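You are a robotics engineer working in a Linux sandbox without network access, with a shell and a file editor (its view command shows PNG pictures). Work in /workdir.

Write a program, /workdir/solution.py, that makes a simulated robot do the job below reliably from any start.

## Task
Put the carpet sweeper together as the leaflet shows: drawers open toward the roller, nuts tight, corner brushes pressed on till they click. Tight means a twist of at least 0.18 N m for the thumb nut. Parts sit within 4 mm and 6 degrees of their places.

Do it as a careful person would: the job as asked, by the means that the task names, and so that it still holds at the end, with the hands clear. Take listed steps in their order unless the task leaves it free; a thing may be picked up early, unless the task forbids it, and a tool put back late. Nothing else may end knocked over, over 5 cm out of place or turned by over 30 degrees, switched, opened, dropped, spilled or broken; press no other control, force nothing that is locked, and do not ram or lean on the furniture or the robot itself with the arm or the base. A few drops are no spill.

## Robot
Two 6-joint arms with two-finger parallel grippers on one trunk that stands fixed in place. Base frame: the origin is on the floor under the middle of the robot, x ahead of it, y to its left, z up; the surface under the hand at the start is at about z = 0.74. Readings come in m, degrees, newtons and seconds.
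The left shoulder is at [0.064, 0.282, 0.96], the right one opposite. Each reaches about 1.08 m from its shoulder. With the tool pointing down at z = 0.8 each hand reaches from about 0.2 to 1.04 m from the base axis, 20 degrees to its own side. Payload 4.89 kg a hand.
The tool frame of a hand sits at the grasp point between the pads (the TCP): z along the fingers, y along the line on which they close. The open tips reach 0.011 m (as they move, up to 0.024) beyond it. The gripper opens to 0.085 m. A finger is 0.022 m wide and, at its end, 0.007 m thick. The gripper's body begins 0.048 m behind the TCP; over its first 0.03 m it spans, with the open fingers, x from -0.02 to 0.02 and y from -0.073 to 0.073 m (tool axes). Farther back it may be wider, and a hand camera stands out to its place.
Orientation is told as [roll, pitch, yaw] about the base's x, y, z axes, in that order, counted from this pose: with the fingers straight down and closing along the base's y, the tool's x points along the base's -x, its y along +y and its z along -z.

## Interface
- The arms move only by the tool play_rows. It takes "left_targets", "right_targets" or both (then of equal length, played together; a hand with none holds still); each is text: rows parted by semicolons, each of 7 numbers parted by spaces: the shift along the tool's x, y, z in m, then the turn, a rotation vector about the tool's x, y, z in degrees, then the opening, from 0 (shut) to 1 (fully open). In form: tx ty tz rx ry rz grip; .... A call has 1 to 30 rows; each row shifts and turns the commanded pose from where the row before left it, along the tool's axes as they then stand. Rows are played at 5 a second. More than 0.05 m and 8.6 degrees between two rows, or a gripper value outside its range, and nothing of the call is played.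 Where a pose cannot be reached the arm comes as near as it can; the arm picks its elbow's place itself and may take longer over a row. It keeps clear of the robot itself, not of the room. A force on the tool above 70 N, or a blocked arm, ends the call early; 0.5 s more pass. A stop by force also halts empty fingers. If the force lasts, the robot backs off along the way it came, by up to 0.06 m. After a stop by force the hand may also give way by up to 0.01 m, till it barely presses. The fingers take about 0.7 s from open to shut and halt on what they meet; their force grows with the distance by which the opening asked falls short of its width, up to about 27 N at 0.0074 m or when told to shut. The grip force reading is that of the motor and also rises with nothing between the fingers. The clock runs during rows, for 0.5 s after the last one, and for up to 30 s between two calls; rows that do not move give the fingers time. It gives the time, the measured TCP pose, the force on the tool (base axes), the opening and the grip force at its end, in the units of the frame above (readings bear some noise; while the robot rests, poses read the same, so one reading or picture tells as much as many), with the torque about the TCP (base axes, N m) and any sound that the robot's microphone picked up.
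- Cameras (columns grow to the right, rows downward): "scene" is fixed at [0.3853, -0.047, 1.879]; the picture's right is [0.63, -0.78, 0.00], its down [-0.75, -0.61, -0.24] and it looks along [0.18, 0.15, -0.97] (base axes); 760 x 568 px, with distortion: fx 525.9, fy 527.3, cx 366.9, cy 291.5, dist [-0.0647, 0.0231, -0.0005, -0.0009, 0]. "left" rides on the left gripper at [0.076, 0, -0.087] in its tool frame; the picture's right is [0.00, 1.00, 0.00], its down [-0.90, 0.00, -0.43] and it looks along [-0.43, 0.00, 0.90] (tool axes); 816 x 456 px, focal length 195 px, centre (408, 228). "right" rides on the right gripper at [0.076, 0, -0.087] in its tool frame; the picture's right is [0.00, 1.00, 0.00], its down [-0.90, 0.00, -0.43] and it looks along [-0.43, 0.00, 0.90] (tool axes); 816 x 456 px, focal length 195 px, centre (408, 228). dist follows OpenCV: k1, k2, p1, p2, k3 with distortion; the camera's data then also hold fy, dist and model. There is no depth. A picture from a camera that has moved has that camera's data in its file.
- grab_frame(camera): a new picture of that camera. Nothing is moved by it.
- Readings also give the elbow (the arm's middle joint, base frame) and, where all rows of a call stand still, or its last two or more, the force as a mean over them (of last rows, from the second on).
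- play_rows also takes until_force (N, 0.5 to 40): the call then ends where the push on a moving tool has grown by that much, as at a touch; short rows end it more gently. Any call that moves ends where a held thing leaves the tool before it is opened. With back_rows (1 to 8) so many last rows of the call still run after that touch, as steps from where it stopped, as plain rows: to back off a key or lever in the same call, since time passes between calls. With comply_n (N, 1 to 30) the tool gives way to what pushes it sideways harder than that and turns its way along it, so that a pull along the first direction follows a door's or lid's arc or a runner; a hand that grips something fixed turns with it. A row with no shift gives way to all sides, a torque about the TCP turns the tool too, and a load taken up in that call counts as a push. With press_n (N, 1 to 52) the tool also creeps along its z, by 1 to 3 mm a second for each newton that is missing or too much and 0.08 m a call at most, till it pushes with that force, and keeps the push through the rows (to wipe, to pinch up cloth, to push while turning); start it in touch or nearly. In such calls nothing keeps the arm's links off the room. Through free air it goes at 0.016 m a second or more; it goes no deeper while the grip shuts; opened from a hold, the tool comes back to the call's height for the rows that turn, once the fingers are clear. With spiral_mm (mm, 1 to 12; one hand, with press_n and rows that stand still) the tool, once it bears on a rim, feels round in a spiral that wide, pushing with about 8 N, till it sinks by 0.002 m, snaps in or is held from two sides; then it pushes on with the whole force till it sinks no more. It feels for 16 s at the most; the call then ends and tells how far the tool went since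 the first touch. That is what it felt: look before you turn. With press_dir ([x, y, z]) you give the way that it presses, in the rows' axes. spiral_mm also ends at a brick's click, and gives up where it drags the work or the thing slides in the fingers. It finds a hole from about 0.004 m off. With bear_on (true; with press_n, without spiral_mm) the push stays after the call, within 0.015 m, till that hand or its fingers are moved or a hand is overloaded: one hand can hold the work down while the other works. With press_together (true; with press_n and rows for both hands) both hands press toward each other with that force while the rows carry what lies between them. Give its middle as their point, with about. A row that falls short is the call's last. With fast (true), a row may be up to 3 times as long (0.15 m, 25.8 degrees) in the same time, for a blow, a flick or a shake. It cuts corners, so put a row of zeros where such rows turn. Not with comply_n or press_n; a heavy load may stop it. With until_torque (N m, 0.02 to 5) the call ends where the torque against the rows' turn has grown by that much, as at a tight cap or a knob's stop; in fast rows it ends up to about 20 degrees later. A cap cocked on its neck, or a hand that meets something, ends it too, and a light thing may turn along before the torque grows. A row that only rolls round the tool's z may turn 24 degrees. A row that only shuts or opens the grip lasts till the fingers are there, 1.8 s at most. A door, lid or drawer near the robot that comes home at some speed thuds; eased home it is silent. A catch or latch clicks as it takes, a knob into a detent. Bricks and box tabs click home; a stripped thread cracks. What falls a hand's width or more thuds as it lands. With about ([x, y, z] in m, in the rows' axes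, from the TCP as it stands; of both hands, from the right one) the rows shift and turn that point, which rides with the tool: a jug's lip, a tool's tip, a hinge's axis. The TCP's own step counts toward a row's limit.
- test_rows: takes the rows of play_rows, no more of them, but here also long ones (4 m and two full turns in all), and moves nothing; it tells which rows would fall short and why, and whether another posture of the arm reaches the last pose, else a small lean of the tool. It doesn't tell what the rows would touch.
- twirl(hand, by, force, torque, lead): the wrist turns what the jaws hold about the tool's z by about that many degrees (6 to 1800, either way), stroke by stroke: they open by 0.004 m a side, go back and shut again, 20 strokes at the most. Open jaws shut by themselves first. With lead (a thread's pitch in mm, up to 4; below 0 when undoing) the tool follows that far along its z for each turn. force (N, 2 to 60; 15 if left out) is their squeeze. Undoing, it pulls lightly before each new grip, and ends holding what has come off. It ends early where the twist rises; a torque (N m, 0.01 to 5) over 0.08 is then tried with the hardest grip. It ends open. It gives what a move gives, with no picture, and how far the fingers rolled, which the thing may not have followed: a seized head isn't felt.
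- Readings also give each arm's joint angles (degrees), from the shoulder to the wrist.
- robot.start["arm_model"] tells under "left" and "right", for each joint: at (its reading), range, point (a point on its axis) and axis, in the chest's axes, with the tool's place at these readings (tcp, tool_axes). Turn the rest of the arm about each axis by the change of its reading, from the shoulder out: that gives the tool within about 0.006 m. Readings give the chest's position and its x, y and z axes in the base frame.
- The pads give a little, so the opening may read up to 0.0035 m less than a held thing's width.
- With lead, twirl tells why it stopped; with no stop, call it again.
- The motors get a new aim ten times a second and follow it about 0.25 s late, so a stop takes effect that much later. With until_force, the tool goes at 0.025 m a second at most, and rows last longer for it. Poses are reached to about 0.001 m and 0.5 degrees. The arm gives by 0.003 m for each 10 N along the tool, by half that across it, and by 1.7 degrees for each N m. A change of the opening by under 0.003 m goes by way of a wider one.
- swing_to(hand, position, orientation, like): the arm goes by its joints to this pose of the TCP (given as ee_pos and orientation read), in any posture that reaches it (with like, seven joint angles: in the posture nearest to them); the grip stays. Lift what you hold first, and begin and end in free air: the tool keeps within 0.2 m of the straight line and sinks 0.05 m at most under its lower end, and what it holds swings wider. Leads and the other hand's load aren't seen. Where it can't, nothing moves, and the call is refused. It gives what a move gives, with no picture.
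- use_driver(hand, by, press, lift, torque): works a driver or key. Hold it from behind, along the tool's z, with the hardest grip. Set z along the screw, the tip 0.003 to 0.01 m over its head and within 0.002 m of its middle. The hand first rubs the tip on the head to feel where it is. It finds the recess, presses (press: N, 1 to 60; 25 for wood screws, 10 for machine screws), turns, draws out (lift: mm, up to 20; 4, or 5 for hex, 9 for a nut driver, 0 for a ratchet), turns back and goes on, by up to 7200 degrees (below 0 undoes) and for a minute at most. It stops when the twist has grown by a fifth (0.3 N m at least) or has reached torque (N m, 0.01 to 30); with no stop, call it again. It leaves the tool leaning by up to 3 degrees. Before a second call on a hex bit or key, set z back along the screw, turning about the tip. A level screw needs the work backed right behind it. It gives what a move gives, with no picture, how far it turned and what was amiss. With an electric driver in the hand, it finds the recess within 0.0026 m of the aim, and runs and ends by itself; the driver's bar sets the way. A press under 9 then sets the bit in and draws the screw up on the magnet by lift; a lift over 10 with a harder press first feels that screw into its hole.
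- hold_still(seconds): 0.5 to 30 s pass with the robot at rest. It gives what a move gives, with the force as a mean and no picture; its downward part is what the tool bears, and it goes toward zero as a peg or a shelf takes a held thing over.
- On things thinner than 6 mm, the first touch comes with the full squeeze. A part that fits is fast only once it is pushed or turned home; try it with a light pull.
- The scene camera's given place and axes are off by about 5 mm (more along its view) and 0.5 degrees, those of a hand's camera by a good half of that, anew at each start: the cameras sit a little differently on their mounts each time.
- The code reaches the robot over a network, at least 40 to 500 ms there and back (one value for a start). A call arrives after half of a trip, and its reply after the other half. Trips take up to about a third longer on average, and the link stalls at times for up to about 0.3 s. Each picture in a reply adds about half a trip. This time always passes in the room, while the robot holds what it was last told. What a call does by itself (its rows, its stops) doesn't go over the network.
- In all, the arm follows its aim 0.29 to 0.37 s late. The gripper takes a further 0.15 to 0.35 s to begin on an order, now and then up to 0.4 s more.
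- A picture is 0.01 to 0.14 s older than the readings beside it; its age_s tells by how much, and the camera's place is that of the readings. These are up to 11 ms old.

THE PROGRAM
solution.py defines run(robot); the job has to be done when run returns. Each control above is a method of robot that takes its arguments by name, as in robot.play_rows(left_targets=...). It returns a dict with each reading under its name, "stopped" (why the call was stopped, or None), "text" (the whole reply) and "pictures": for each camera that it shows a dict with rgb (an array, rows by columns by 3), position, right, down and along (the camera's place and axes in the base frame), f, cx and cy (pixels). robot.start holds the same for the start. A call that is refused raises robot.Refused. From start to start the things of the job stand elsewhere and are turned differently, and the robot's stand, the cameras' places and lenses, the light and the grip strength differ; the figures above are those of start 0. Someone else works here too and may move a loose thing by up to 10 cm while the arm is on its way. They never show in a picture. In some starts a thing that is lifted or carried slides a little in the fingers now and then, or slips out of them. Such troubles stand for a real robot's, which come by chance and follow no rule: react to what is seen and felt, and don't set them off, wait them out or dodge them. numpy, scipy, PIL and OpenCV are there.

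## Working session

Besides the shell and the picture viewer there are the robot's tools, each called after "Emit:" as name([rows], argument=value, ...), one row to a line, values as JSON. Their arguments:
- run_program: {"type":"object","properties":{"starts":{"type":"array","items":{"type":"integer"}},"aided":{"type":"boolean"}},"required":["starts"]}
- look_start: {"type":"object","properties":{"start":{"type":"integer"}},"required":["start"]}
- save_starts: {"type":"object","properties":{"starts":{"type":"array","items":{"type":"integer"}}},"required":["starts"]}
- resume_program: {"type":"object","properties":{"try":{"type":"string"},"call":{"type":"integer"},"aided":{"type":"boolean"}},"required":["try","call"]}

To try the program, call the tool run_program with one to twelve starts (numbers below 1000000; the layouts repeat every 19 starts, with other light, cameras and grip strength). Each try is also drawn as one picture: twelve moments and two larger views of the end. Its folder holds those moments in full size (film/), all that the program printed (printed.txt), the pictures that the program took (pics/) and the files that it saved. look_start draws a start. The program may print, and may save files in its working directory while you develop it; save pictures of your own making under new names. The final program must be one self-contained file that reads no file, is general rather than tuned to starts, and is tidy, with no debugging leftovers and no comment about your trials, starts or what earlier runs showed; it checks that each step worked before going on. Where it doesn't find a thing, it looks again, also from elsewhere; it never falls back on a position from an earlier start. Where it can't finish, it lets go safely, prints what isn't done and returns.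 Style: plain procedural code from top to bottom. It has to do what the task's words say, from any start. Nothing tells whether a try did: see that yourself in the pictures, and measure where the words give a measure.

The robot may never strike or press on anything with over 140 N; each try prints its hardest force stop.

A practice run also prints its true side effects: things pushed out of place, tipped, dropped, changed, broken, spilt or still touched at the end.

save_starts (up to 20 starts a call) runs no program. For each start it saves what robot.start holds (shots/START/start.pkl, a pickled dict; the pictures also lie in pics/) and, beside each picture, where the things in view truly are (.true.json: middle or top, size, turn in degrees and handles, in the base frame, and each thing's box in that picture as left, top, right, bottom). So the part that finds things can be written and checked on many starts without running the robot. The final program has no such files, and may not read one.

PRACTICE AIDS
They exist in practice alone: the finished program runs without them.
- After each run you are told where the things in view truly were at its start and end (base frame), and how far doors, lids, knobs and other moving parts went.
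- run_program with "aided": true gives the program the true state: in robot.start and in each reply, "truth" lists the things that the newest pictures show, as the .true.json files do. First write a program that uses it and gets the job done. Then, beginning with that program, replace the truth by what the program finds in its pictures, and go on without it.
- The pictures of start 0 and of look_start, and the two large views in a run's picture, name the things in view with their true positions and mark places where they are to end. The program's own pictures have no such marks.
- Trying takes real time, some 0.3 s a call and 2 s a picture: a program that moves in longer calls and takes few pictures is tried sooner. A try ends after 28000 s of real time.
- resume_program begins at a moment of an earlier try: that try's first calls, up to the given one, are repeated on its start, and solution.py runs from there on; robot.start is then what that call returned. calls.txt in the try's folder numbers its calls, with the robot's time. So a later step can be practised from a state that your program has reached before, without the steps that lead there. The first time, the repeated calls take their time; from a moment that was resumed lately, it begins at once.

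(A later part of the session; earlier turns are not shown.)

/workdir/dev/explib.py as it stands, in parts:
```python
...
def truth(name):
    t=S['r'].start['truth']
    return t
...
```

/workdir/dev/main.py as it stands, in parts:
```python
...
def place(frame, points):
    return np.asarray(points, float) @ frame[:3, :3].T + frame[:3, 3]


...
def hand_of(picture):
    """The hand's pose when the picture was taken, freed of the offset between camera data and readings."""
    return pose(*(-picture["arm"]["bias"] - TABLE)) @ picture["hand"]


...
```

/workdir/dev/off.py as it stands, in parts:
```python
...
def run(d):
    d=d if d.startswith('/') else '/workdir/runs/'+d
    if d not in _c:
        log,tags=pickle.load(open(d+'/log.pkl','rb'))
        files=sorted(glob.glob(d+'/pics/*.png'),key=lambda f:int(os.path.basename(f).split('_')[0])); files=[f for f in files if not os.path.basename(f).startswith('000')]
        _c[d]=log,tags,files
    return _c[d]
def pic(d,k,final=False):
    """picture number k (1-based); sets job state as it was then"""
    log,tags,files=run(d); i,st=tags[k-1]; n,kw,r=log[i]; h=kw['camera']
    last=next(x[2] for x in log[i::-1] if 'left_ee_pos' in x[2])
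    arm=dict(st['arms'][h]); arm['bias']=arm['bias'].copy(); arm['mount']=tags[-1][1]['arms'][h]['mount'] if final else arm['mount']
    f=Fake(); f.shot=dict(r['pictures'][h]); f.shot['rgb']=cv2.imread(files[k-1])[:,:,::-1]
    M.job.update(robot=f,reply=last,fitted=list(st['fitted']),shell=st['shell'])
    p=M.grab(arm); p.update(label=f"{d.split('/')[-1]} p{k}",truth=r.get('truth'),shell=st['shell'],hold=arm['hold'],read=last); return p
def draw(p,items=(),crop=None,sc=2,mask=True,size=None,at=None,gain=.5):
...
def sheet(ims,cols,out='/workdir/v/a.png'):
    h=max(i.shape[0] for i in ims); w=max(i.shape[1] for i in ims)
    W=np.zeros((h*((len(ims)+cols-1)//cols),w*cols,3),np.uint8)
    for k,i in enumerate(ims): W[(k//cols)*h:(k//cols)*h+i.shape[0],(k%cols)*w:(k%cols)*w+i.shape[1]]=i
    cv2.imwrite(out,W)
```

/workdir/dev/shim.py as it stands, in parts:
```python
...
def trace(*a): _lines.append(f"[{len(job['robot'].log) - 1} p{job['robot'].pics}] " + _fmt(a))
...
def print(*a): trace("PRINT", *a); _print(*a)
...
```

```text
Trying again: the right hand was stopped: the held thing left the tool.
Trying again: the left hand was stopped: the held thing left the tool.
Trying again: no further brush is to be seen.
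Trying again: no further brush is to be seen.
Trying again: no further brush is to be seen.
Trying again: no further brush is to be seen.
Trying again: no further brush is to be seen.
GAVE UP brush: no further brush is to be seen
Not fitted: 1 x nut, 1 x brush

start 8: the program ran to its end; ended at 2256 s after 1468 calls; force stops 0; side effects: none; picture: runs/018_start8/film.png
truly, at the start (base frame, m): sweeper shell middle [0.636, 0.029, 0.768], turned -92.0 degrees; brush roller middle [0.488, 0.318, 0.765], turned 7.0 degrees; sweeper wheel middle [0.796, 0.388, 0.774], turned -180.0 degrees; sweeper wheel middle [0.796, 0.336, 0.774], turned -180.0 degrees; sweeper wheel middle [0.796, 0.284, 0.774], turned -180.0 degrees; sweeper wheel middle [0.796, 0.232, 0.774], turned -180.0 degrees; dust drawer middle [0.604, 0.354, 0.764], turned -72.0 degrees; axle plate middle [0.696, -0.259, 0.753], turned 3.0 degrees; dust drawer middle [0.709, 0.307, 0.764], turned -85.0 degrees; axle plate middle [0.786, -0.254, 0.753], turned 3.0 degrees; thumb nut middle [0.511, -0.252, 0.746], turned 4.0 degrees; corner brush middle [0.352, -0.137, 0.751], turned 123.0 degrees; thumb nut middle [0.616, -0.23, 0.746], turned 4.0 degrees; corner brush middle [0.466, -0.171, 0.751], turned -10.0 degrees; plate rest middle [0.741, -0.256, 0.745], turned -87.0 degrees; white plug middle [0.567, -0.439, 0.745], turned 0.0 degrees
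truly, at the end (base frame, m): sweeper shell middle [0.645, 0.033, 0.768], turned -88.0 degrees; brush roller middle [0.42, 0.116, 0.765], turned 59.0 degrees; sweeper wheel middle [0.796, 0.388, 0.774], turned -180.0 degrees; sweeper wheel middle [0.796, 0.336, 0.774], turned -180.0 degrees; sweeper wheel middle [0.796, 0.284, 0.774], turned -180.0 degrees; sweeper wheel middle [0.697, -0.073, 0.774], turned -178.0 degrees; dust drawer middle [0.696, 0.034, 0.767], turned -88.0 degrees; axle plate middle [0.651, -0.143, 0.743], turned -90.0 degrees; dust drawer middle [0.571, 0.031, 0.767], turned 92.0 degrees; axle plate middle [0.63, 0.213, 0.743], turned 99.0 degrees; thumb nut middle [0.496, -0.043, 0.752], turned 103.0 degrees; corner brush middle [0.519, 0.145, 0.79], turned 169.0 degrees; thumb nut middle [0.673, 0.056, 0.79], turned 53.0 degrees; corner brush middle [0.526, -0.085, 0.79], turned -49.0 degrees; blue plug middle [0.52, -0.467, 0.746], turned 0.0 degrees; white plug middle [0.567, -0.439, 0.745], turned 0.0 degrees
Trying again: the drawer isn't where it was.
Trying again: the left hand was stopped: the held thing left the tool.
Trying again: the fingers didn't get hold of the wheel.
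Trying again: the fingers didn't get hold of the wheel.
Trying again: the wheel slipped out of the fingers.
Trying again: the fingers met something on the way to the wheel.
Trying again: the fingers didn't get hold of the wheel.
Trying again: the fingers met something on the way to the wheel.
GAVE UP wheel: the fingers didn't get hold of the wheel
Trying again: the right hand was stopped: the held thing left the tool.
Trying again: the left hand was stopped: the held thing left the tool.
Trying again: the left hand was stopped: the held thing left the tool.
Trying again: no further nut is to be seen.
Trying again: no further nut is to be seen.
Trying again: no further nut is to be seen.
Trying again: no further nut is to be seen.
Trying again: no further nut is to be seen.
GAVE UP nut: no further nut is to be seen
Trying again: the left hand was stopped: the held thing left the tool.
Not fitted: 4 x wheel, 2 x nut

start 9: the program ran to its end; ended at 1490 s after 969 calls; force stops 0; side effects: none; picture: runs/018_start9/film.png
truly, at the start (base frame, m): sweeper shell middle [0.608, 0.034, 0.768], turned -91.0 degrees; brush roller middle [0.494, 0.323, 0.765], turned 23.0 degrees; sweeper wheel middle [0.764, 0.449, 0.774], turned 170.0 degrees; sweeper wheel middle [0.755, 0.397, 0.774], turned 170.0 degrees; sweeper wheel middle [0.747, 0.346, 0.774], turned 170.0 degrees; sweeper wheel middle [0.738, 0.295, 0.774], turned 170.0 degrees; dust drawer middle [0.629, 0.335, 0.764], turned -76.0 degrees; axle plate middle [0.706, -0.281, 0.753], turned -11.0 degrees; dust drawer middle [0.893, 0.442, 0.764], turned 62.0 degrees; axle plate middle [0.795, -0.298, 0.753], turned -11.0 degrees; thumb nut middle [0.605, -0.383, 0.746], turned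 88.0 degrees; corner brush middle [0.505, -0.372, 0.751], turned -82.0 degrees; thumb nut middle [0.578, -0.22, 0.746], turned 23.0 degrees; corner brush middle [0.516, -0.246, 0.751], turned 94.0 degrees; wheel cradle middle [0.75, 0.372, 0.759], turned -100.0 degrees; plate rest middle [0.75, -0.289, 0.745], turned -101.0 degrees
truly, at the end (base frame, m): sweeper shell middle [0.608, 0.035, 0.768], turned -91.0 degrees; brush roller middle [0.598, 0.035, 0.774], turned 179.0 degrees; sweeper wheel middle [0.659, 0.141, 0.774], turned -1.0 degrees; sweeper wheel middle [0.656, -0.072, 0.774], turned 179.0 degrees; sweeper wheel middle [0.535, -0.07, 0.774], turned 179.0 degrees; sweeper wheel middle [0.54, 0.145, 0.774], turned 179.0 degrees; dust drawer middle [0.536, 0.036, 0.767], turned 89.0 degrees; axle plate middle [0.6, 0.142, 0.782], turned -91.0 degrees; dust drawer middle [0.66, 0.036, 0.767], turned -91.0 degrees; axle plate middle [0.595, -0.072, 0.782], turned -91.0 degrees; thumb nut middle [0.599, 0.142, 0.798], turned 116.0 degrees; corner brush middle [0.515, -0.193, 0.751], turned 80.0 degrees; thumb nut middle [0.596, -0.072, 0.798], turned -8.0 degrees; corner brush middle [0.487, 0.152, 0.79], turned 153.0 degrees; blue plug middle [0.52, -0.467, 0.746], turned 0.0 degrees; white plug middle [0.567, -0.439, 0.745], turned 0.0 degrees
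Trying again: the drawer isn't where it was.
Trying again: the left hand was stopped: the held thing left the tool.
Trying again: the left hand was stopped: the held thing left the tool.
Trying again: the left hand was stopped: the held thing left the tool.
Trying again: the fingers didn't get hold of the wheel.
Trying again: the right hand was stopped: the held thing left the tool.
Trying again: the right hand was stopped: the held thing left the tool.
Trying again: the brush isn't where it was.
Trying again: the brush isn't where it was.
Trying again: the brush isn't where it was.
Trying again: the brush isn't where it was.
Trying again: the brush isn't where it was.
Trying again: the brush isn't where it was.
GAVE UP brush: the brush isn't where it was
Not fitted: 1 x brush

start 11: the program ran to its end; ended at 2949 s after 2238 calls; force stops 0; side effects: cs roller on the floor; picture: runs/018_start11/film.png
truly, at the start (base frame, m): sweeper shell middle [0.704, -0.074, 0.768], turned -86.0 degrees; brush roller middle [0.595, 0.223, 0.765], turned -2.0 degrees; sweeper wheel middle [0.846, 0.288, 0.774], turned -180.0 degrees; sweeper wheel middle [0.846, 0.236, 0.774], turned 180.0 degrees; sweeper wheel middle [0.846, 0.184, 0.774], turned 180.0 degrees; sweeper wheel middle [0.846, 0.132, 0.774], turned -180.0 degrees; dust drawer middle [0.672, 0.203, 0.764], turned -90.0 degrees; axle plate middle [0.75, -0.345, 0.753], turned 0.0 degrees; dust drawer middle [0.76, 0.207, 0.764], turned -93.0 degrees; axle plate middle [0.84, -0.345, 0.753], turned 0.0 degrees; thumb nut middle [0.515, -0.07, 0.746], turned -106.0 degrees; corner brush middle [0.609, -0.339, 0.751], turned 77.0 degrees; thumb nut middle [0.691, -0.503, 0.746],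 turned -79.0 degrees; corner brush middle [0.494, -0.357, 0.751], turned 151.0 degrees; plate rest middle [0.795, -0.345, 0.745], turned -90.0 degrees; white plug middle [0.617, -0.539, 0.745], turned 0.0 degrees
truly, at the end (base frame, m): sweeper shell middle [0.703, -0.074, 0.768], turned -86.0 degrees; brush roller middle [-0.025, 0.437, 0.025], turned 32.0 degrees; sweeper wheel middle [0.761, -0.176, 0.774], turned 4.0 degrees; sweeper wheel middle [0.416, 0.061, 0.767], turned -121.0 degrees; sweeper wheel middle [0.846, 0.185, 0.774], turned -180.0 degrees; sweeper wheel middle [0.846, 0.133, 0.774], turned -180.0 degrees; dust drawer middle [0.631, -0.079, 0.767], turned 95.0 degrees; axle plate middle [0.701, -0.181, 0.782], turned 94.0 degrees; dust drawer middle [0.743, -0.058, 0.782], turned -88.0 degrees; axle plate middle [0.84, -0.34, 0.753], turned 0.0 degrees; thumb nut middle [0.685, 0.033, 0.798], turned -138.0 degrees; corner brush middle [0.59, -0.197, 0.79], turned 67.0 degrees; thumb nut middle [0.701, -0.181, 0.792], turned -119.0 degrees; corner brush middle [0.572, 0.032, 0.79], turned 170.0 degrees; blue plug middle [0.57, -0.567, 0.746], turned 0.0 degrees; white plug middle [0.617, -0.539, 0.745], turned 0.0 degrees
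Trying again: the left hand was stopped: the held thing left the tool.
Trying again: the right hand was stopped: the held thing left the tool.
Trying again: no further roller is to be seen.
Trying again: no further roller is to be seen.
Trying again: no further roller is to be seen.
Trying again: no further roller is to be seen.
Trying again: no further roller is to be seen.
Trying again: no further roller is to be seen.
GAVE UP roller: no further roller is to be seen
Trying again: the left hand was stopped: the held thing left the tool.
Trying again: the left hand was stopped: the held thing left the tool.
Trying again: the fingers met something on the way to the lying wheel.
Trying again: the fingers met something on the way to the lying wheel.
Trying again: the fingers met something on the way to the lying wheel.
Trying again: the fingers didn't get hold of the wheel.
Trying again: the fingers didn't get hold of the wheel.
GAVE UP wheel: the fingers didn't get hold of the wheel
Trying again: the right hand was stopped: the held thing left the tool.
Trying again: the fingers met something on the way to the plate.
Trying again: the plate doesn't go into its place.
Trying again: the plate doesn't go into its place.
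Trying again: the plate doesn't go into its place.
Trying again: the plate doesn't go into its place.
Trying again: the plate doesn't go into its place.
GAVE UP plate: the plate doesn't go into its place
Trying again: the right hand was stopped: the held thing left the tool.
Trying again: the fingers met something on the way to the nut.
Trying again: the fingers met something on the way to the nut.
Trying again: the nut slipped out of the fingers.
Not fitted: 1 x roller, 3 x wheel, 1 x plate

start 12: the program ran to its end; ended at 3921 s after 2621 calls; force stops 0; side effects: none; picture: runs/018_start12/film.png
truly, at the start (base frame, m): sweeper shell middle [0.711, 0.029, 0.768], turned -90.0 degrees; brush roller middle [0.494, 0.282, 0.765], turned 9.0 degrees; sweeper wheel middle [0.853, 0.439, 0.774], turned -179.0 degrees; sweeper wheel middle [0.853, 0.387, 0.774], turned -179.0 degrees; sweeper wheel middle [0.854, 0.335, 0.774], turned -179.0 degrees; sweeper wheel middle [0.854, 0.283, 0.774], turned -179.0 degrees; dust drawer middle [0.622, 0.347, 0.764], turned -92.0 degrees; axle plate middle [0.711, -0.283, 0.753], turned 3.0 degrees; dust drawer middle [0.737, 0.307, 0.764], turned -101.0 degrees; axle plate middle [0.801, -0.278, 0.753], turned 3.0 degrees; thumb nut middle [0.417, -0.048, 0.746], turned -106.0 degrees; corner brush middle [0.581, -0.175, 0.751], turned 164.0 degrees; thumb nut middle [0.593, -0.345, 0.746], turned -147.0 degrees; corner brush middle [0.395, -0.227, 0.751], turned -26.0 degrees; plate rest middle [0.756, -0.28, 0.745], turned -87.0 degrees; keeper bar middle [0.7, 0.707, 0.748], turned -90.0 degrees
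truly, at the end (base frame, m): sweeper shell middle [0.71, 0.029, 0.768], turned -90.0 degrees; brush roller middle [0.348, 0.159, 0.767], turned -90.0 degrees; sweeper wheel middle [0.639, -0.077, 0.774], turned 180.0 degrees; sweeper wheel middle [0.76, -0.077, 0.774], turned -180.0 degrees; sweeper wheel middle [0.761, 0.138, 0.774], turned 0.0 degrees; sweeper wheel middle [0.64, 0.137, 0.774], turned -180.0 degrees; dust drawer middle [0.762, 0.03, 0.767], turned -90.0 degrees; axle plate middle [0.708, 0.103, 0.788], turned 96.0 degrees; dust drawer middle [0.698, -0.009, 0.783], turned 93.0 degrees; axle plate middle [0.801, -0.278, 0.753], turned 3.0 degrees; thumb nut middle [0.543, -0.001, 0.746], turned 44.0 degrees; corner brush middle [0.588, 0.145, 0.79], turned -150.0 degrees; thumb nut middle [0.593, -0.343, 0.746], turned -173.0 degrees; corner brush middle [0.588, -0.085, 0.79], turned -41.0 degrees; blue plug middle [0.57, -0.467, 0.746], turned 0.0 degrees; white plug middle [0.617, -0.439, 0.745], turned 0.0 degrees
Trying again: the left hand was stopped: stopped in row 4 (left hand): the held thing left the tool; the commanded pose is now the measured one.
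Trying again: no hand can take the drawer to its place.
Trying again: no further drawer is to be seen.
Trying again: no further drawer is to be seen.
Trying again: no further drawer is to be seen.
Trying again: no further drawer is to be seen.
Trying again: no further drawer is to be seen.
GAVE UP drawer: no further drawer is to be seen
Trying again: the left hand was stopped: the held thing left the tool.
Trying again: the roller doesn't go into its place.
Trying again: the roller doesn't go into its place.
Trying again: the roller doesn't go into its place.
Trying again: the roller doesn't go into its place.
Trying again: the roller doesn't go into its place.
Trying again: the fingers didn't get hold of the roller.
GAVE UP roller: the roller doesn't go into its place
Trying again: the left hand was stopped: the held thing left the tool.
Trying again: the wheel slipped out of the fingers.
Trying again: the fingers didn't get hold of the wheel.
Trying again: the fingers didn't get hold of the wheel.
Trying again: the fingers met something on the way to the wheel.
Trying again: the right hand was stopped: the held thing left the tool.
Trying again: no hand can take the plate to its place.
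Trying again: no hand can take the plate to its place.
Trying again: no hand can take the plate to its place.
Trying again: no hand can take the plate to its place.
Trying again: no hand can take the plate to its place.
Trying again: no hand can take the plate to its place.
GAVE UP plate: no hand can take the plate to its place
Trying again: the left hand was stopped: the held thing left the tool.
Trying again: the left hand was stopped: stopped in row 1 (left hand): the held thing left the tool; the commanded pose is now the measured one.
Trying again: the left hand was stopped: the held thing left the tool.
Trying again: the nut doesn't go into its place.
Trying again: the nut doesn't go into its place.
Trying again: the nut doesn't go into its place.
Trying again: the nut doesn't go into its place.
GAVE UP nut: the nut doesn't go into its place
Not fitted: 1 x drawer, 1 x roller, 2 x plate, 2 x nut

start 13: the program ran to its end; ended at 953 s after 565 calls; force stops 0; side effects: none; picture: runs/018_start13/film.png
truly, at the start (base frame, m): sweeper shell middle [0.425, -0.032, 0.768], turned 0.0 degrees; brush roller middle [0.518, 0.266, 0.765], turned -12.0 degrees; sweeper wheel middle [0.835, 0.34, 0.774], turned -168.0 degrees; sweeper wheel middle [0.846, 0.289, 0.774], turned -168.0 degrees; sweeper wheel middle [0.856, 0.238, 0.774], turned -168.0 degrees; sweeper wheel middle [0.867, 0.187, 0.774], turned -168.0 degrees; dust drawer middle [0.618, 0.364, 0.764], turned -98.0 degrees; axle plate middle [0.653, -0.268, 0.753], turned -7.0 degrees; dust drawer middle [0.693, 0.141, 0.764], turned 63.0 degrees; axle plate middle [0.742, -0.28, 0.753], turned -7.0 degrees; thumb nut middle [0.429, -0.318, 0.746], turned 51.0 degrees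; corner brush middle [0.484, -0.228, 0.751], turned -173.0 degrees; thumb nut middle [0.786, -0.006, 0.746], turned 31.0 degrees; corner brush middle [0.545, -0.365, 0.751], turned 1.0 degrees; plate rest middle [0.698, -0.274, 0.745], turned -97.0 degrees; sweeper leaflet middle [0.941, -0.073, 0.873], turned -91.0 degrees
truly, at the end (base frame, m): sweeper shell middle [0.425, -0.032, 0.768], turned 0.0 degrees; brush roller middle [0.424, -0.042, 0.774], turned -89.0 degrees; sweeper wheel middle [0.317, 0.016, 0.774], turned 90.0 degrees; sweeper wheel middle [0.318, -0.103, 0.774], turned 90.0 degrees; sweeper wheel middle [0.533, -0.102, 0.774], turned 90.0 degrees; sweeper wheel middle [0.515, 0.274, 0.759], turned -9.0 degrees; dust drawer middle [0.425, 0.019, 0.767], turned 1.0 degrees; axle plate middle [0.653, -0.268, 0.753], turned -7.0 degrees; dust drawer middle [0.426, -0.104, 0.767], turned -180.0 degrees; axle plate middle [0.742, -0.28, 0.753], turned -7.0 degrees; thumb nut middle [0.429, -0.318, 0.746], turned 51.0 degrees; corner brush middle [0.484, -0.228, 0.751], turned -173.0 degrees; thumb nut middle [0.786, -0.006, 0.746], turned 31.0 degrees; corner brush middle [0.545, -0.365, 0.751], turned 1.0 degrees; blue plug middle [0.52, -0.517, 0.746], turned 0.0 degrees; white plug middle [0.567, -0.489, 0.745], turned 0.0 degrees
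Trying again: the left hand was stopped: the held thing left the tool.
Trying again: no hand can take the drawer to its place.
Trying again: no hand can take the drawer to its place.
Trying again: the left hand was stopped: the held thing left the tool.
Trying again: the left hand can't reach [315. 159. 117.].
Trying again: the left hand can't reach [316. 158. 116.].
Trying again: the left hand can't reach [315. 159. 117.].
Stopped: row 9 steps farther than a row can; nothing moved.
Not fitted: 1 x wheel, 2 x plate, 2 x nut, 2 x brush
```

```bash
cd /workdir/dev && cat > drops.py <<'E'
"""where dropped parts truly ended"""
from off import *
import re
NAME=dict(drawer='dust drawer',roller='brush roller',wheel='sweeper wheel',plate='axle plate',nut='thumb nut',brush='corner brush')
def drops(d):
    log,tags,_=run(d); L=open(f'/workdir/runs/{d}/trace.txt').read().split('\n'); out=[]; kind=None
    for j,l in enumerate(L):
        w=l.split()
        if len(w)>3 and w[2]=='plan': kind=w[3] if w[3]!='lying' else 'wheel'
        if len(w)>3 and (w[2]=='FORCED' or (w[2]=='STOP' and 'left the tool' in l)):
            i=int(w[0][1:]); k=int(w[1][1:-1])
            known={}
            seen=[]
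            for kk in range(1,k+1):
                for t in log[tags[kk-1][0]][2].get('truth') or []:
                    if t['name']==NAME[kind]: seen.append((kk,np.array(t['centre'])))
            held=tags[k-1][1]['arms']; h=[n for n in held if held[n]['hold']]
            res=None
            for kk in range(k+1,min(k+22,len(tags)+1)):
                for t in log[tags[kk-1][0]][2].get('truth') or []:
                    if t['name']==NAME[kind] and all(np.linalg.norm(np.array(t['centre'])-c)>.006 for q,c in seen if q>k-12 or True) and res is None: res=(kk,t)
                if res: break
            S=tags[k-1][1]['shell']
            hp=next((1000*np.array(log[i][2][n+'_ee_pos'])-M.TABLE for n in h),np.zeros(3))
            out.append((kind,k,w[2],hp,res,S,j))
    return out
if __name__=='__main__':
  rows=[]
  for d in sorted(os.listdir('/workdir/runs')):
    if d[:3] in sys.argv[1:]:
        for kind,k,why,hp,res,S,j in drops(d):
            Si=np.linalg.inv(S)
            if res:
                c=1000*np.array(res[1]['centre'])-M.TABLE
                rows.append((kind,f"{d[9:]:>2} p{k}->{res[0]} {why[0]} hand{M.place(Si,hp).round().astype(int)} at{M.place(Si,c).round().astype(int)} d={np.linalg.norm((c-hp)[:2]):.0f} tilt {res[1]['tilt']} size {np.round(1000*np.array(res[1]['foot_top_z'])-740).astype(int)}"))
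            else: rows.append((kind,f"{d[9:]:>2} p{k} {why[0]} hand{M.place(Si,hp).round().astype(int)} ?"))
  for kind in NAME:
    print(kind); [print('  ',r) for k,r in rows if k==kind]
E
python3 drops.py 018
```

```text
drawer
    0 p25->26 F hand[ 60 -11 157] at[ 63 133  32] d=144 tilt 18 size [ 0 63]
    1 p25->26 F hand[ 63  12 157] at[  50 -212   23] d=225 tilt 151 size [-11  57]
   11 p25->26 F hand[-124    0  148] at[-197    7   27] d=73 tilt 5 size [ 0 55]
   12 p34->35 S hand[  0 -62 142] at[38  3 43] d=76 tilt 33 size [ 3 84]
   13 p25->26 F hand[ 62  87 148] at[116 138  43] d=74 tilt 29 size [ 0 87]
    2 p34->35 F hand[-15 -32 152] at[-47 -24  44] d=34 tilt 30 size [ 3 86]
    4 p29->30 F hand[-61  13 157] at[-70 -10  45] d=24 tilt 34 size [ 3 87]
    5 p33->34 F hand[-36 -25 153] at[-115  -20   61] d=79 tilt 19 size [26 97]
    6 p26->27 F hand[  1  62 142] at[-1 62 27] d=2 tilt 0 size [ 3 51]
roller
    0 p58->59 F hand[ -2   0 134] at[23 -1 46] d=25 tilt 74 size [-5 97]
    1 p220->221 F hand[-136 -128  142] at[-188 -120   27] d=52 tilt 90 size [-8 62]
   11 p56->57 F hand[-69 -92 150] at[-564 -678 -715] d=766 tilt 90 size [-751 -680]
   12 p196->197 F hand[ 60   2 149] at[ 47 -55  50] d=58 tilt 71 size [-14 113]
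    2 p57->65 F hand[ -33 -646    0] at[-274 -140  105] d=560 tilt 90 size [ 80 129]
    3 p40->41 F hand[ -98 -141  147] at[-241 -140   25] d=143 tilt 90 size [ 0 49]
    4 p62->63 F hand[ -1   0 134] at[-1 -1 34] d=1 tilt 90 size [-2 70]
    9 p44->45 F hand[ 62   0 148] at[ 68 -81  64] d=80 tilt 90 size [39 88]
wheel
    0 p81->82 F hand[-23 -73 159] at[-29  32  59] d=105 tilt 156 size [25 93]
    1 p242->257 F hand[  75 -801    0] at[-239  120  110] d=973 tilt 90 size [ 75 146]
   11 p240->241 F hand[-244   70  149] at[-389   84   19] d=146 tilt 29 size [-17  54]
   11 p274->275 F hand[105 -61 146] at[-31  22  30] d=159 tilt 111 size [-6 67]
   12 p356->357 F hand[-107  -60  142] at[-104   22   55] d=83 tilt 32 size [21 89]
   12 p382->383 F hand[-107   59  143] at[-106   61   34] d=2 tilt 90 size [-2 69]
   13 p99->100 F hand[ 24 190 145] at[ -6 194  19] d=31 tilt 149 size [-16  53]
    2 p82->83 F hand[107  60 142] at[115  62  49] d=8 tilt 155 size [14 84]
    3 p73->74 F hand[-108  -60  143] at[-113  -44   47] d=18 tilt 0 size [26 68]
    4 p92 F hand[  76 -647    0] ?
    6 p87->88 F hand[-250   50  146] at[-331   57   19] d=82 tilt 150 size [-16  53]
    6 p103->104 F hand[-21  73 158] at[-14 -37  57] d=110 tilt 152 size [21 93]
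    8 p53->54 F hand[108 -59 141] at[101 186  19] d=246 tilt 150 size [-18  55]
    8 p129->130 F hand[107  59 143] at[108  60  34] d=1 tilt 90 size [-2 69]
    9 p74->83 F hand[  46 -597    0] at[-364  150  108] d=852 tilt 90 size [ 73 144]
    9 p91->92 F hand[-178   47  152] at[-153   12   25] d=43 tilt 125 size [-12  62]
plate
    1 p340->341 F hand[-23  53 120] at[-40 106  39] d=55 tilt 22 size [ 0 77]
   11 p342->343 F hand[-23  70 115] at[46 15 50] d=87 tilt 9 size [39 61]
   12 p487->488 F hand[-107   47  101] at[-76   6  49] d=51 tilt 24 size [20 77]
    2 p275->276 F hand[-108   43   99] at[-58  63  49] d=54 tilt 12 size [25 73]
    3 p134->144 S hand[ -13 -637    0] at[198  68  13] d=736 tilt 7 size [ 0 25]
    3 p143->144 F hand[103  69 107] at[198  68  13] d=95 tilt 7 size [ 0 25]
    5 p105->106 F hand[107  45 101] at[106   1  42] d=45 tilt 0 size [39 46]
    6 p161->162 F hand[-107  -45  103] at[-55  63  50] d=120 tilt 13 size [25 75]
    6 p177->178 S hand[  20 -160  119] at[ -57 -278    3] d=141 tilt 0 size [0 7]
    8 p155->156 F hand[-107   46  100] at[-76  19  60] d=41 tilt 13 size [36 85]
    9 p153->154 F hand[-21  70 118] at[-22  55  57] d=15 tilt 8 size [39 74]
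nut
   11 p498->499 F hand[-38  58 121] at[-31  -1   9] d=60 tilt 0 size [ 3 16]
   11 p524->525 F hand[107  -4 104] at[113 -28  52] d=24 tilt 180 size [46 59]
   12 p525->540 F hand[  29 -700    0] at[  76 -284   88] d=419 tilt 0 size [81 94]
   12 p532->540 S hand[  29 -700    0] at[  76 -284   88] d=419 tilt 0 size [81 94]
   12 p540->541 F hand[ -6  59 121] at[  31 -157    6] d=219 tilt 180 size [ 0 13]
    2 p314->315 F hand[-16 -20 117] at[127 -19  52] d=143 tilt 0 size [46 59]
    2 p330->331 F hand[107   2 105] at[89 -1 58] d=18 tilt 90 size [41 75]
    4 p154->155 F hand[ -5 -15 121] at[ -15 -148    6] d=133 tilt 0 size [ 0 13]
    6 p200->208 F hand[ -30 -765    0] at[  21 -224   87] d=543 tilt 0 size [80 93]
    6 p208->209 F hand[ -6  61 118] at[  24 -115   12] d=178 tilt 90 size [-5 29]
    8 p186->187 F hand[ -8  61 122] at[-23  40  50] d=25 tilt 90 size [33 67]
    8 p194->195 F hand[ -4 -43 121] at[  77 -128   12] d=117 tilt 90 size [-5 29]
brush
    1 p374->375 F hand[-16 -74 123] at[158 -74  11] d=174 tilt 0 size [ 0 22]
    2 p495->496 F hand[-114 -112  111] at[-97 -86  57] d=31 tilt 0 size [46 67]
    3 p244->245 F hand[-116 -112  111] at[ -18 -186   14] d=122 tilt 51 size [-16  44]
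    4 p174->175 F hand[-16   3 123] at[ 106 -187   11] d=226 tilt 180 size [ 0 22]
    4 p182->183 F hand[  90 -169  121] at[ 181 -137   11] d=96 tilt 180 size [ 0 22]
    6 p372->373 F hand[ -22 -183  126] at[  81 -217   11] d=109 tilt 0 size [ 0 21]
    6 p381->382 F hand[-115 -113  113] at[-31  32  49] d=168 tilt 169 size [33 65]
    8 p358->366 F hand[  14 -635    0] at[ 161 -286   91] d=378 tilt 1 size [ 80 102]
    9 p198->199 F hand[-21 -93 125] at[230 -79  11] d=252 tilt 180 size [ 0 22]
```

```bash
cd /workdir && cat > dev/tr.py <<'E'
import sys,re
d,a,b=sys.argv[1],int(sys.argv[2]),int(sys.argv[3]); skip=sys.argv[4].split(',') if len(sys.argv)>4 else ['height','in','held','shell','confirm']
for l in open(f'/workdir/runs/{d}/trace.txt'):
    w=l.split()
    if len(w)>2 and w[0][0]=='[' and w[1][0]=='p' and a<=int(w[1][1:-1])<=b and w[2] not in skip:
        print(re.sub(r'\.(?=[ \]])','',re.sub(r'-?\d+\.\d+',lambda m:(m.group(0) if abs(float(m.group(0)))<10 else str(round(float(m.group(0))))),' '.join(w[1:]))).replace('Trying again: ','').replace('PRINT','!')[:170])
E
python3 dev/tr.py 018_start5 104 125 height,in; echo; python3 dev/tr.py 018_start0 81 99; echo; python3 dev/tr.py 018_start13 99 125
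```

```text
p105] shell [0.2 0.5 0 ] 1.00
p105] FORCED plate [106 45 101 90]
p105] ! the plate slipped out of the fingers.
p106] shell [-0.7 -0.7 0 ] 0.63

p81] FORCED wheel [-22 -73 159 -90]
p81] ! the left hand was stopped: the held thing left the tool.
p85] stray? lying wheel 0.91 [431 48 60 66 -6.4 9.7]
p86] plan lying wheel [431 48 60 66 -6.4 9.7] left [-120 36 -12] [698 156 36 -0 -30 0 ] ['spot']
p86] width 54
p89] set down [-3 0.1 0.7 -0 0.2 0 ]
p92] stray? lying wheel 1.00 [752 160 19 -25 0.6 7.7]
p93] plan lying wheel [752 160 19 -25 0.6 7.7] left [-30 -29 8.8] [709 63 36 30 30 -0 ] ['spot']
p93] width 54
p96] set down [-1 -0.6 0.6 -0.4 0.1 -0.2]
p99] stray? lying wheel 1.00 [726 86 19 148 0.6 -2.9]

p99] HEARD ['heard: thud']
p99] FORCED wheel [ 24 190 145 -3.4]
p99] ! the left hand was stopped: the held thing left the tool.
p103] stray? lying wheel 1.00 [417 151 19 128 1.7 6.3]
p104] plan lying wheel [417 151 19 128 1.7 6.3] left [-56 28 -7.2] [410 276 36 -0 -30 0 ] ['spot']
p104] width 54
p107] set down [-48 -0.1 27 0 -0.2 0.2]
p110] stray? lying wheel 1.00 [ 372 278 19 -125 -0.1 2.4]
p111] plan lying wheel [ 372 278 19 -125 -0.1 2.4] left [53 30 -2.8] [315 159 36 -30 -30 0 ] ['spot']
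p111] width 54
p113] ! the left hand can't reach [315 159 117].
p113] set down [-0.1 0.1 -0.2 -0 -0 -0.1]
p117] stray? lying wheel 1.00 [ 372 277 19 -142 -0.8 -8.3]
p118] plan lying wheel [ 372 277 19 -142 -0.8 -8.3] left [42 30 9.7] [315 159 36 -30 -30 0 ] ['spot']
p118] width 54
p120] ! the left hand can't reach [316 158 116].
p120] set down [ 0.1 0.1 0 -0 -0.1 -0 ]
p124] stray? lying wheel 1.00 [ 372 277 19 -144 -0.9 -8.6]
p125] plan lying wheel [ 372 277 19 -144 -0.9 -8.6] left [41 31 10 ] [315 159 36 -30 -30 0 ] ['spot']
p125] width 53
```

```bash
cd /workdir && python3 dev/tr.py 018_start6 87 118 | grep -v HEARD; echo; python3 dev/tr.py 018_start9 74 112| grep -v HEARD;  echo; python3 dev/tr.py 018_start2 82 135 | grep -v HEARD
```

```text
p87] FORCED wheel [-250 50 146 91]
p87] ! the left hand was stopped: the held thing left the tool.
p91] stray? lying wheel 0.99 [822 301 19 97 0.8 -3 ]
p92] plan lying wheel [822 301 19 97 0.8 -3 ] left [-82 29 3.4] [507 63 36 -30 -30 0 ] ['spot']
p92] width 54
p95] set down [-0.2 -0.6 0.3 0.3 0.1 -0 ]
p98] stray? wheel 1.00 [515 66 26 60 -4.3 0.2]
p100] close look wheel [515 66 26 60] [515 66 27 60]
p100] plan wheel [515 66 27 60 -0 -0 ] left [60 -0 -0 ] [825 77 69 -0.2 -0 -0 ] []
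p101] width 16
p103] FORCED wheel [-21 72 158 90 ]
p103] ! the left hand was stopped: the held thing left the tool.
p107] stray? lying wheel 0.71 [727 -17 57 1 -9.3 8.8]
p108] plan lying wheel [727 -17 57 1 -9.3 8.8] left [ -4.7 -39 11] [590 156 36 0 30 0 ] ['spot']
p108] width 54
p111] set down [-0.8 -0.7 0.1 -0 0.1 -0.2]
p114] stray? lying wheel 1.00 [553 159 18 20 1.8 0.4]
p115] plan lying wheel [553 159 18 20 1.8 0.4] right [ 20 -28 0.5] [445 15 36 30 30 -0 ] ['spot']
p115] width 54
p118] set down [-0.2 -0.5 -0 -0.1 -0.2 -0 ]

p74] FORCED wheel [-365 152 143 81]
p74] ! the left hand was stopped: the held thing left the tool.
p78] stray? wheel 0.97 [765 448 33 170 1.2 0.6]
p78] stray? wheel 0.92 [737 295 34 170 2.5 -0.8]
p78] stray? wheel 0.84 [755 398 33 170 1.8 -0.9]
p80] close look wheel [755 398 33 170] [755 398 34 169] [765 448 34 170] [737 295 34 170]
p80] plan wheel [755 398 34 -11 0 -0 ] left [-11 0 -0 ] [655 -73 69 -1 0 0 ] []
p81] width 16
p85] lowered wheel [-0 -0.1 0 0.1 -0.2 -0 ] False
p86] seated wheel [ 0.2 0.1 -0 0 0 -1.1] 0.87
p88] close look wheel [765 448 34 170] [764 448 34 170]
p88] plan wheel [764 448 34 -10 0 -0 ] left [-10 0 -0 ] [540 143 69 -0.9 0 0 ] []
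p89] width 16
p91] FORCED wheel [-178 47 152 87]
p91] ! the left hand was stopped: the held thing left the tool.
p95] stray? lying wheel 0.94 [613 189 26 99 25 8.2]
p96] plan lying wheel [613 189 26 99 25 8.2] left [-85 5 -7.4] [ 365 -175 36 -60 -30 0 ] ['spot']
p96] width 54
p99] set down [-1.3 -0.2 -0.3 -0 0 0.1]
p102] stray? lying wheel 1.00 [ 393 -219 19 -28 0.2 -1 ]
p103] plan lying wheel [ 393 -219 19 -28 0.2 -1 ] left [-28 -30 -1.1] [349 -15 36 -30 30 0 ] ['spot']
p103] width 54
p106] set down [-1.4 -0.5 0.1 -0 -0 -0.2]
p109] stray? wheel 1.00 [342 -20 27 61 -0.1 7.8]
p110] plan wheel [342 -20 27 61 -0.1 7.8] right [61 -0.1 7.8] [ 440 -180 62 0 0 0 ] ['spot']
p110] width 16

p82] FORCED wheel [107 60 142 90]
p82] ! the left hand was stopped: the held thing left the tool.
p86] stray? lying wheel 0.94 [ 710 -133 49 64 -2.3 -1.8]
p87] plan lying wheel [ 710 -133 49 64 -2.3 -1.8] right [ 65 -32 -2.1] [421 -57 36 30 30 -0 ] ['spot']
p87] width 53
p90] set down [-1 0.4 1.2 -0.2 -0.1 -0.2]
p93] stray? lying wheel 1.00 [374 -72 19 155 1.9 -2.7]
p94] plan lying wheel [374 -72 19 155 1.9 -2.7] left [-23 28 3.1] [411 63 36 -30 -30 0 ] ['spot']
p94] width 54
p97] set down [-0.2 -0.7 0.5 -0.1 0.1 -0.1]
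p100] stray? lying wheel 1.00 [458 46 18 18 0.2 -0.7]
p101] plan lying wheel [458 46 18 18 0.2 -0.7] right [ 18 -30 -0.9] [397 -57 36 30 30 -0 ] ['spot']
p101] width 54
p104] set down [-0.2 0.8 -0 0.1 -0 0 ]
p107] stray? lying wheel 1.00 [433 -52 18 -54 -0.8 -0.7]
p108] plan lying wheel [433 -52 18 -54 -0.8 -0.7] left [-54 -31 -0.8] [397 105 36 -30 30 0 ] ['spot']
p108] width 53
p111] set down [ 0.8 0.3 -0.4 0.1 -0 -0.2]
p114] stray? lying wheel 0.99 [365 140 20 95 -1.5 9.5]
p115] plan lying wheel [365 140 20 95 -1.5 9.5] left [-91 31 -11] [435 15 36 -30 -30 0 ] ['spot']
p115] width 54
p118] set down [-0.8 -0.3 1.3 0 -0.1 -0.1]
p121] stray? lying wheel 1.00 [466 2.2 20 112 1.1 -5.3]
p122] plan lying wheel [466 2.2 20 112 1.1 -5.3] left [-66 29 6.1] [411 111 36 -30 -30 0 ] ['spot']
p122] width 54
p125] set down [-1.1 -0.3 -0.1 -0.3 0.1 0 ]
p128] stray? lying wheel 1.00 [444 102 20 145 1.5 3.5]
p129] plan lying wheel [444 102 20 145 1.5 3.5] left [-37 28 -4 ] [435 -9.2 36 -30 -30 0 ] ['spot']
p129] width 54
p132] set down [-0.8 0.2 0.4 -0.1 0.2 -0 ]
p135] stray? lying wheel 1.00 [465 -23 20 150 1.4 1.5]
```

```bash
cd /workdir/dev && cat > truth.py <<'E'
from off import *
NAME=dict(drawer='dust drawer',roller='brush roller',wheel='sweeper wheel',plate='axle plate',nut='thumb nut',brush='corner brush')
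d,kind,a,b=sys.argv[1],sys.argv[2],int(sys.argv[3]),int(sys.argv[4])
log,tags,_=run(d); old=[np.array(t['centre']) for k in range(max(a-30,1),a) for t in log[tags[k-1][0]][2].get('truth') or [] if t['name']==NAME[kind]]
old=[c for c in old if sum(np.linalg.norm(c-o)<.003 for o in old)>3]
for k in range(a,b+1):
    i=tags[k-1][0]; r=log[i][2]; t0=next(x[2]['time'] for x in log[i::-1] if 'time' in x[2])
    print('p%d t%.0f'%(k,t0),[((1000*np.array(t['centre'])-M.TABLE).round().astype(int).tolist(),t['tilt'],int(t['yaw'])) for t in r.get('truth') or [] if t['name']==NAME[kind] and all(np.linalg.norm(np.array(t['centre'])-o)>.004 for o in old)])
E
python3 truth.py 018_start2 wheel 86 101; python3 tr.py 018_start9 109 135 | grep -v HEARD | head -14;  python3 truth.py 018_start9 wheel 104 120
```

```text
p86 t522 [([710, -133, 49], 155, 107)]
p87 t537 [([710, -133, 49], 155, 107)]
p88 t549 [([712, -132, 49], 156, 109)]
p89 t553 [([712, -132, 98], 155, 109)]
p90 t557 [([417, -60, 105], 93, 117)]
p91 t571 [([374, -72, 19], 149, 82)]
p92 t574 [([374, -72, 19], 149, 82)]
p93 t578 [([374, -72, 19], 149, 82)]
p94 t591 [([374, -72, 19], 149, 82)]
p95 t609 [([374, -71, 19], 149, 81)]
p96 t613 [([374, -72, 99], 149, 81)]
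p97 t616 [([416, 61, 107], 91, 61)]
p98 t631 [([458, 46, 19], 150, 77)]
p99 t635 [([458, 46, 19], 150, 77)]
p100 t638 [([458, 46, 19], 150, 77)]
p101 t650 [([458, 46, 19], 150, 77)]
p109] stray? wheel 1.00 [342 -20 27 61 -0.1 7.8]
p110] plan wheel [342 -20 27 61 -0.1 7.8] right [61 -0.1 7.8] [ 440 -180 62 0 0 0 ] ['spot']
p110] width 16
p113] set down [-0.1 0.1 0.8 0.1 0.1 0 ]
p116] stray? lying wheel 1.00 [ 444 -209 20 56 -0.5 -3.3]
p117] plan lying wheel [ 444 -209 20 56 -0.5 -3.3] right [ 58 -30 -3.9] [ 373 -105 36 30 30 -0 ] ['spot']
p117] width 54
p120] set down [-0.3 0.7 0.6 -0 -0 -0 ]
p123] stray? wheel 0.99 [ 366 -104 27 121 -1.6 1.3]
p123] stray? wheel 0.57 [ 229 -111 68 90 1.7 33]
p124] plan wheel [ 229 -111 68 -90 -1.7 -33] left [-90 -1.7 -33] [392 60 62 0 0 0 ] ['spot']
p124] width 0.00
p124] ! the fingers didn't get hold of the wheel.
p128] stray? wheel 1.00 [ 365 -104 28 121 -1.2 0.6]
p104 t605 []
p105 t609 [([394, -220, 99], 150, 79)]
p106 t612 [([342, -12, 106], 91, 61)]
p107 t630 [([342, -20, 26], 84, 56)]
p108 t634 [([342, -20, 26], 84, 56)]
p109 t638 [([342, -20, 26], 84, 56)]
p110 t654 [([342, -20, 26], 84, 56)]
p111 t664 [([342, -21, 26], 83, 56)]
p112 t668 [([343, -20, 108], 83, 56)]
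p113 t672 [([438, -181, 107], 91, 1)]
p114 t684 [([444, -209, 19], 29, -34)]
p115 t688 [([444, -209, 19], 29, -34)]
p116 t692 [([444, -209, 19], 29, -34)]
p117 t706 [([444, -209, 19], 29, -34)]
p118 t718 [([444, -209, 19], 29, -34)]
p119 t722 [([443, -208, 98], 29, -34)]
p120 t725 [([366, -110, 106], 89, -59)]
```

```bash
cd /workdir/dev && cat > t.py <<'E'
from off import *
ims=[]
for k in (86,87,88,89,90,91,93,97):
    p=pic('018_start2',k)
    w=[1000*np.array(t['centre'])-M.TABLE for t in p['truth'] if t['name']=='sweeper wheel']; H=M.hand_of(p)
    w=min(w,key=lambda c:np.linalg.norm(c-H[:3,3]))
    ims.append(draw(p,[],size=(200,170),sc=2,at=w,mask=False))
sheet(ims,4)
E
python3 t.py
```

```text
(no output)
```

View /workdir/v/a.png

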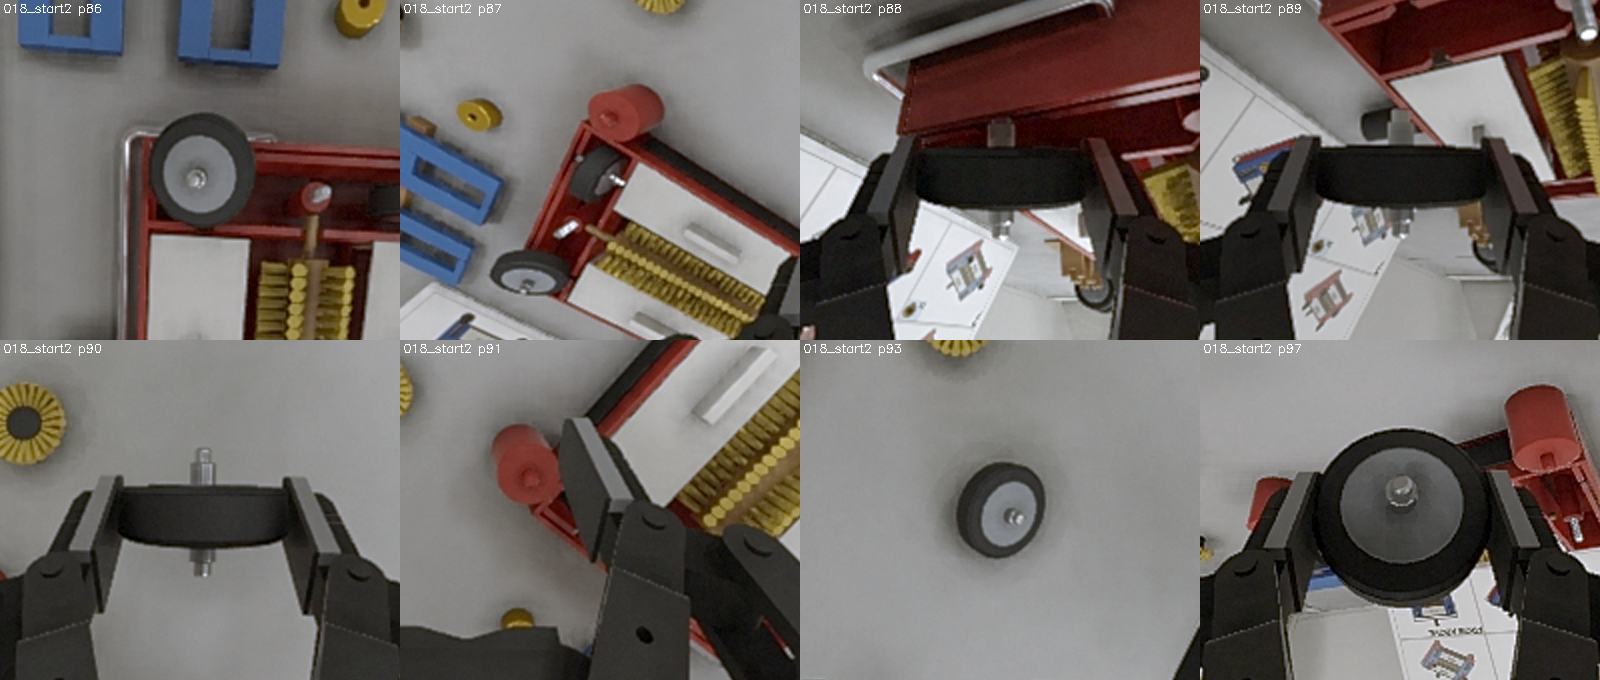

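```bash
cd /workdir/dev && echo "11 drawer"; python3 tr.py 018_start11 25 52 height,held,confirm,close,leads | grep -v HEARD | cut -c1-150| head -24; python3 truth.py 018_start11 drawer 36 52 | awk 'NR%3==0'; echo "12 drawer"; python3 tr.py 018_start12 34 42| grep -v HEARD; echo 13;  python3 tr.py 018_start13 25 42| grep -v HEARD; echo "1 wheel"; python3 tr.py 018_start1 242 285 | grep -v HEARD | cut -c1-130
```

```text
11 drawer
p25] in hand drawer [-0.2 0 0.1 -0 0 0 ] 0.17 1.00 1.00 1.00 8.00
p25] FORCED drawer [-124 0.4 148 94]
p25] ! the left hand was stopped: the held thing left the tool.
p26] shell [-0 -0.2 -0 ] 1.00
p29] stray? drawer 0.99 [684 125 3.8 9.8 -0.7 4.7]
p30] plan drawer [684 125 3.8 9.8 -0.7 4.7] right [ 9.8 -0.7 4.7] [ 416 -276 61 0 0 0] ['spot']
p30] width 7.70
p32] in hand drawer [ 0 0 0 -0 0 0] 0.05 1.00 1.00 1.00 7.70
p33] in hand drawer [ 0.2 -0 -0 0 -0.2 0 ] 0.16 1.00 1.00 1.00 7.70
p33] set down [-0.3 0.6 0.7 0 -0.2 -0.2]
p36] stray? drawer 1.00 [ 415 -276 0.1 -0.2 -0.2 0.1]
p38] drawer side 1.55
p38] plan drawer [ 415 -276 0 180 0 -0 ] right [-0.2 -0 0 ] [755 -70 64 94 -0 0 ] []
p39] width 8.20
p41] in hand drawer [-0.1 -0 -0.1 0 0.1 0 ] 0.11 1.00 1.00 1.00 8.20
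p42] in hand drawer [ 0.1 -0 0.2 0 -0.1 0 ] 0.11 0.99 0.99 0.99 8.20
p42] shell [-0.1 0.5 0.1] 1.00
p43] in hand drawer [-0.1 -0.2 -0.4 0 0.2 0 ] 0.36 0.95 1.00 1.00 8.20
p43] lowered drawer [-0.4 0 -0.4 -0 0 0 ] False
p44] shell [ 0.4 -0.1 -0 ] 1.00
p44] seated drawer [-1.2 -0.5 0 0 0 0.1] 1.00
p46] drawer side 0.86
p46] plan drawer [672 203 0 -90 0 0 ] left [90 -0 -0 ] [632 -79 64 -86 0 -0 ] []
p47] width 8.10
p38 t192 [([416, -276, 24], 0, 180)]
p41 t203 [([416, -274, 104], 0, 180)]
p44 t226 [([755, -69, 27], 0, -86)]
p47 t244 [([755, -69, 27], 0, -86)]
p50 t257 [([685, -136, 119], 0, 95), ([755, -69, 27], 0, -86)]
12 drawer
p34] STOP play_rows stopped in row 4 (left hand): the held thing left the tool; the commanded pose is now the measured one
p34] ! the left hand was stopped: stopped in row 4 (left hand): the held thing left the tool; the commanded pose is now the measured one.
p38] stray? drawer 0.77 [762 31 3.9 90 -0.3 -1.2]
p38] stray? drawer 0.56 [708 -8.1 22 93 4 -29]
p39] ! no hand can take the drawer to its place.
13
p25] FORCED drawer [ 62 87 148 -59]
p25] ! the left hand was stopped: the held thing left the tool.
p29] stray? drawer 0.56 [542 93 20 80 6.6 -23]
p30] ! no hand can take the drawer to its place.
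p34] stray? drawer 0.57 [542 92 15 80 5.8 -24]
p35] ! no hand can take the drawer to its place.
p39] stray? drawer 0.92 [528 96 22 80 6.7 27]
p40] plan drawer [528 96 22 80 6.7 27] right [80 6.7 27] [344 276 61 90 0 0] ['spot']
p40] width 8.00
1 wheel
p242] FORCED wheel [-192 108 145 75]
p242] ! the left hand was stopped: the held thing left the tool.
p246] stray? wheel 0.91 [919 323 33 166 1.3 0.4]
p246] stray? wheel 0.89 [931 374 34 166 1.9 0.7]
p246] stray? wheel 0.88 [944 424 33 -14 -0.7 -0 ]
p246] stray? wheel 0.86 [905 273 33 166 0.9 -0.7]
p246] stray? wheel 0.75 [1008 225 9.1 75 -1.8 -15]
p247] plan wheel [1008 225 9.1 75 -1.8 -15] left [ 75 -1.8 -15] [ 656 -156 62 0 0 0 ] ['spot']
p247] ! the fingers met something on the way to the wheel.
p250] ! the left hand can't reach [995 310 149].
p254] stray? wheel 0.88 [918 322 34 165 6.3 0 ]
p255] plan wheel [918 322 34 -15 -6.3 -0 ] left [-15 -6.3 -0 ] [ 656 -156 62 0 0 0 ] ['spot']
p255] width 16
p258] set down [ 3.4 -0.3 0.8 0 0.1 0.1]
p261] stray? wheel 0.91 [ 659 -156 26 0.5 -0.4 1.1]
p261] stray? wheel 0.63 [ 787 -236 -2.6 102 -2.4 -3.1]
p262] plan wheel [ 787 -236 -2.6 -78 2.4 3.1] right [-78 2.4 3.1] [ 560 -228 62 0 0 0 ] ['spot']
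p262] width 0.00
p262] ! the fingers didn't get hold of the wheel.
p266] stray? wheel 0.97 [ 659 -156 27 180 0.4 0.2]
p266] stray? wheel 0.94 [ 817 -128 -2.5 88 -1.2 -2.8]
p267] plan wheel [ 817 -128 -2.5 88 -1.2 -2.8] right [88 -1.2 -2.8] [ 584 -252 62 0 0 0 ] ['spot']
p267] width 18
p270] set down [ -1.6 -1 -13 0.1 0.2 0.1]
p273] stray? wheel 0.98 [ 659 -155 26 0.4 -1.6 -0.2]
p273] stray? wheel 0.86 [ 581 -252 -16 -0.2 0.5 1.6]
p274] plan wheel [ 581 -252 -16 -0.2 0.5 1.6] right [-0.2 0.5 1.6] [ 776 -132 62 0 0 0 ] ['spot']
p274] width 18
p277] set down [-1.1 3.4 6.7 -0.3 0.1 -0 ]
p280] stray? wheel 0.80 [ 857 -204 -8.3 176 1.5 11 ]
p281] plan wheel [ 857 -204 -8.3 -4.1 -1.5 -11 ] right [ -4.1 -1.5 -11 ] [ 536 -252 62 0 0 0 ] ['spot']
p281] ! the fingers met something on the way to the wheel.
p285] stray? wheel 0.86 [ 912 -278 -4 87 1.2 -8.5]
```

```bash
cd /workdir/dev
cat > t.py <<'E'
from off import *
ims=[]
NAME=dict(drawer='dust drawer',roller='brush roller',wheel='sweeper wheel',plate='axle plate',nut='thumb nut',brush='corner brush')
from drops import drops
for d,kind,k in (('12','drawer',34),('13','drawer',25),('2','drawer',34),('5','drawer',33),('8','nut',194),('8','nut',186),('3','brush',244),('4','brush',174),('6','brush',381),('3','wheel',73)):
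    d='018_start'+d
    res=[x for x in drops(d) if x[1]==k][0][4]; c=1000*np.array(res[1]['centre'])-M.TABLE
    for j in (2,3,4):
        p=pic(d,k+j); s=1 if kind=='drawer' else 2
        ims.append(draw(p,[],size=(240//s,200//s),sc=s,at=c,mask=False))
sheet(ims,6)
E
python3 t.py
```

```text
(no output)
```

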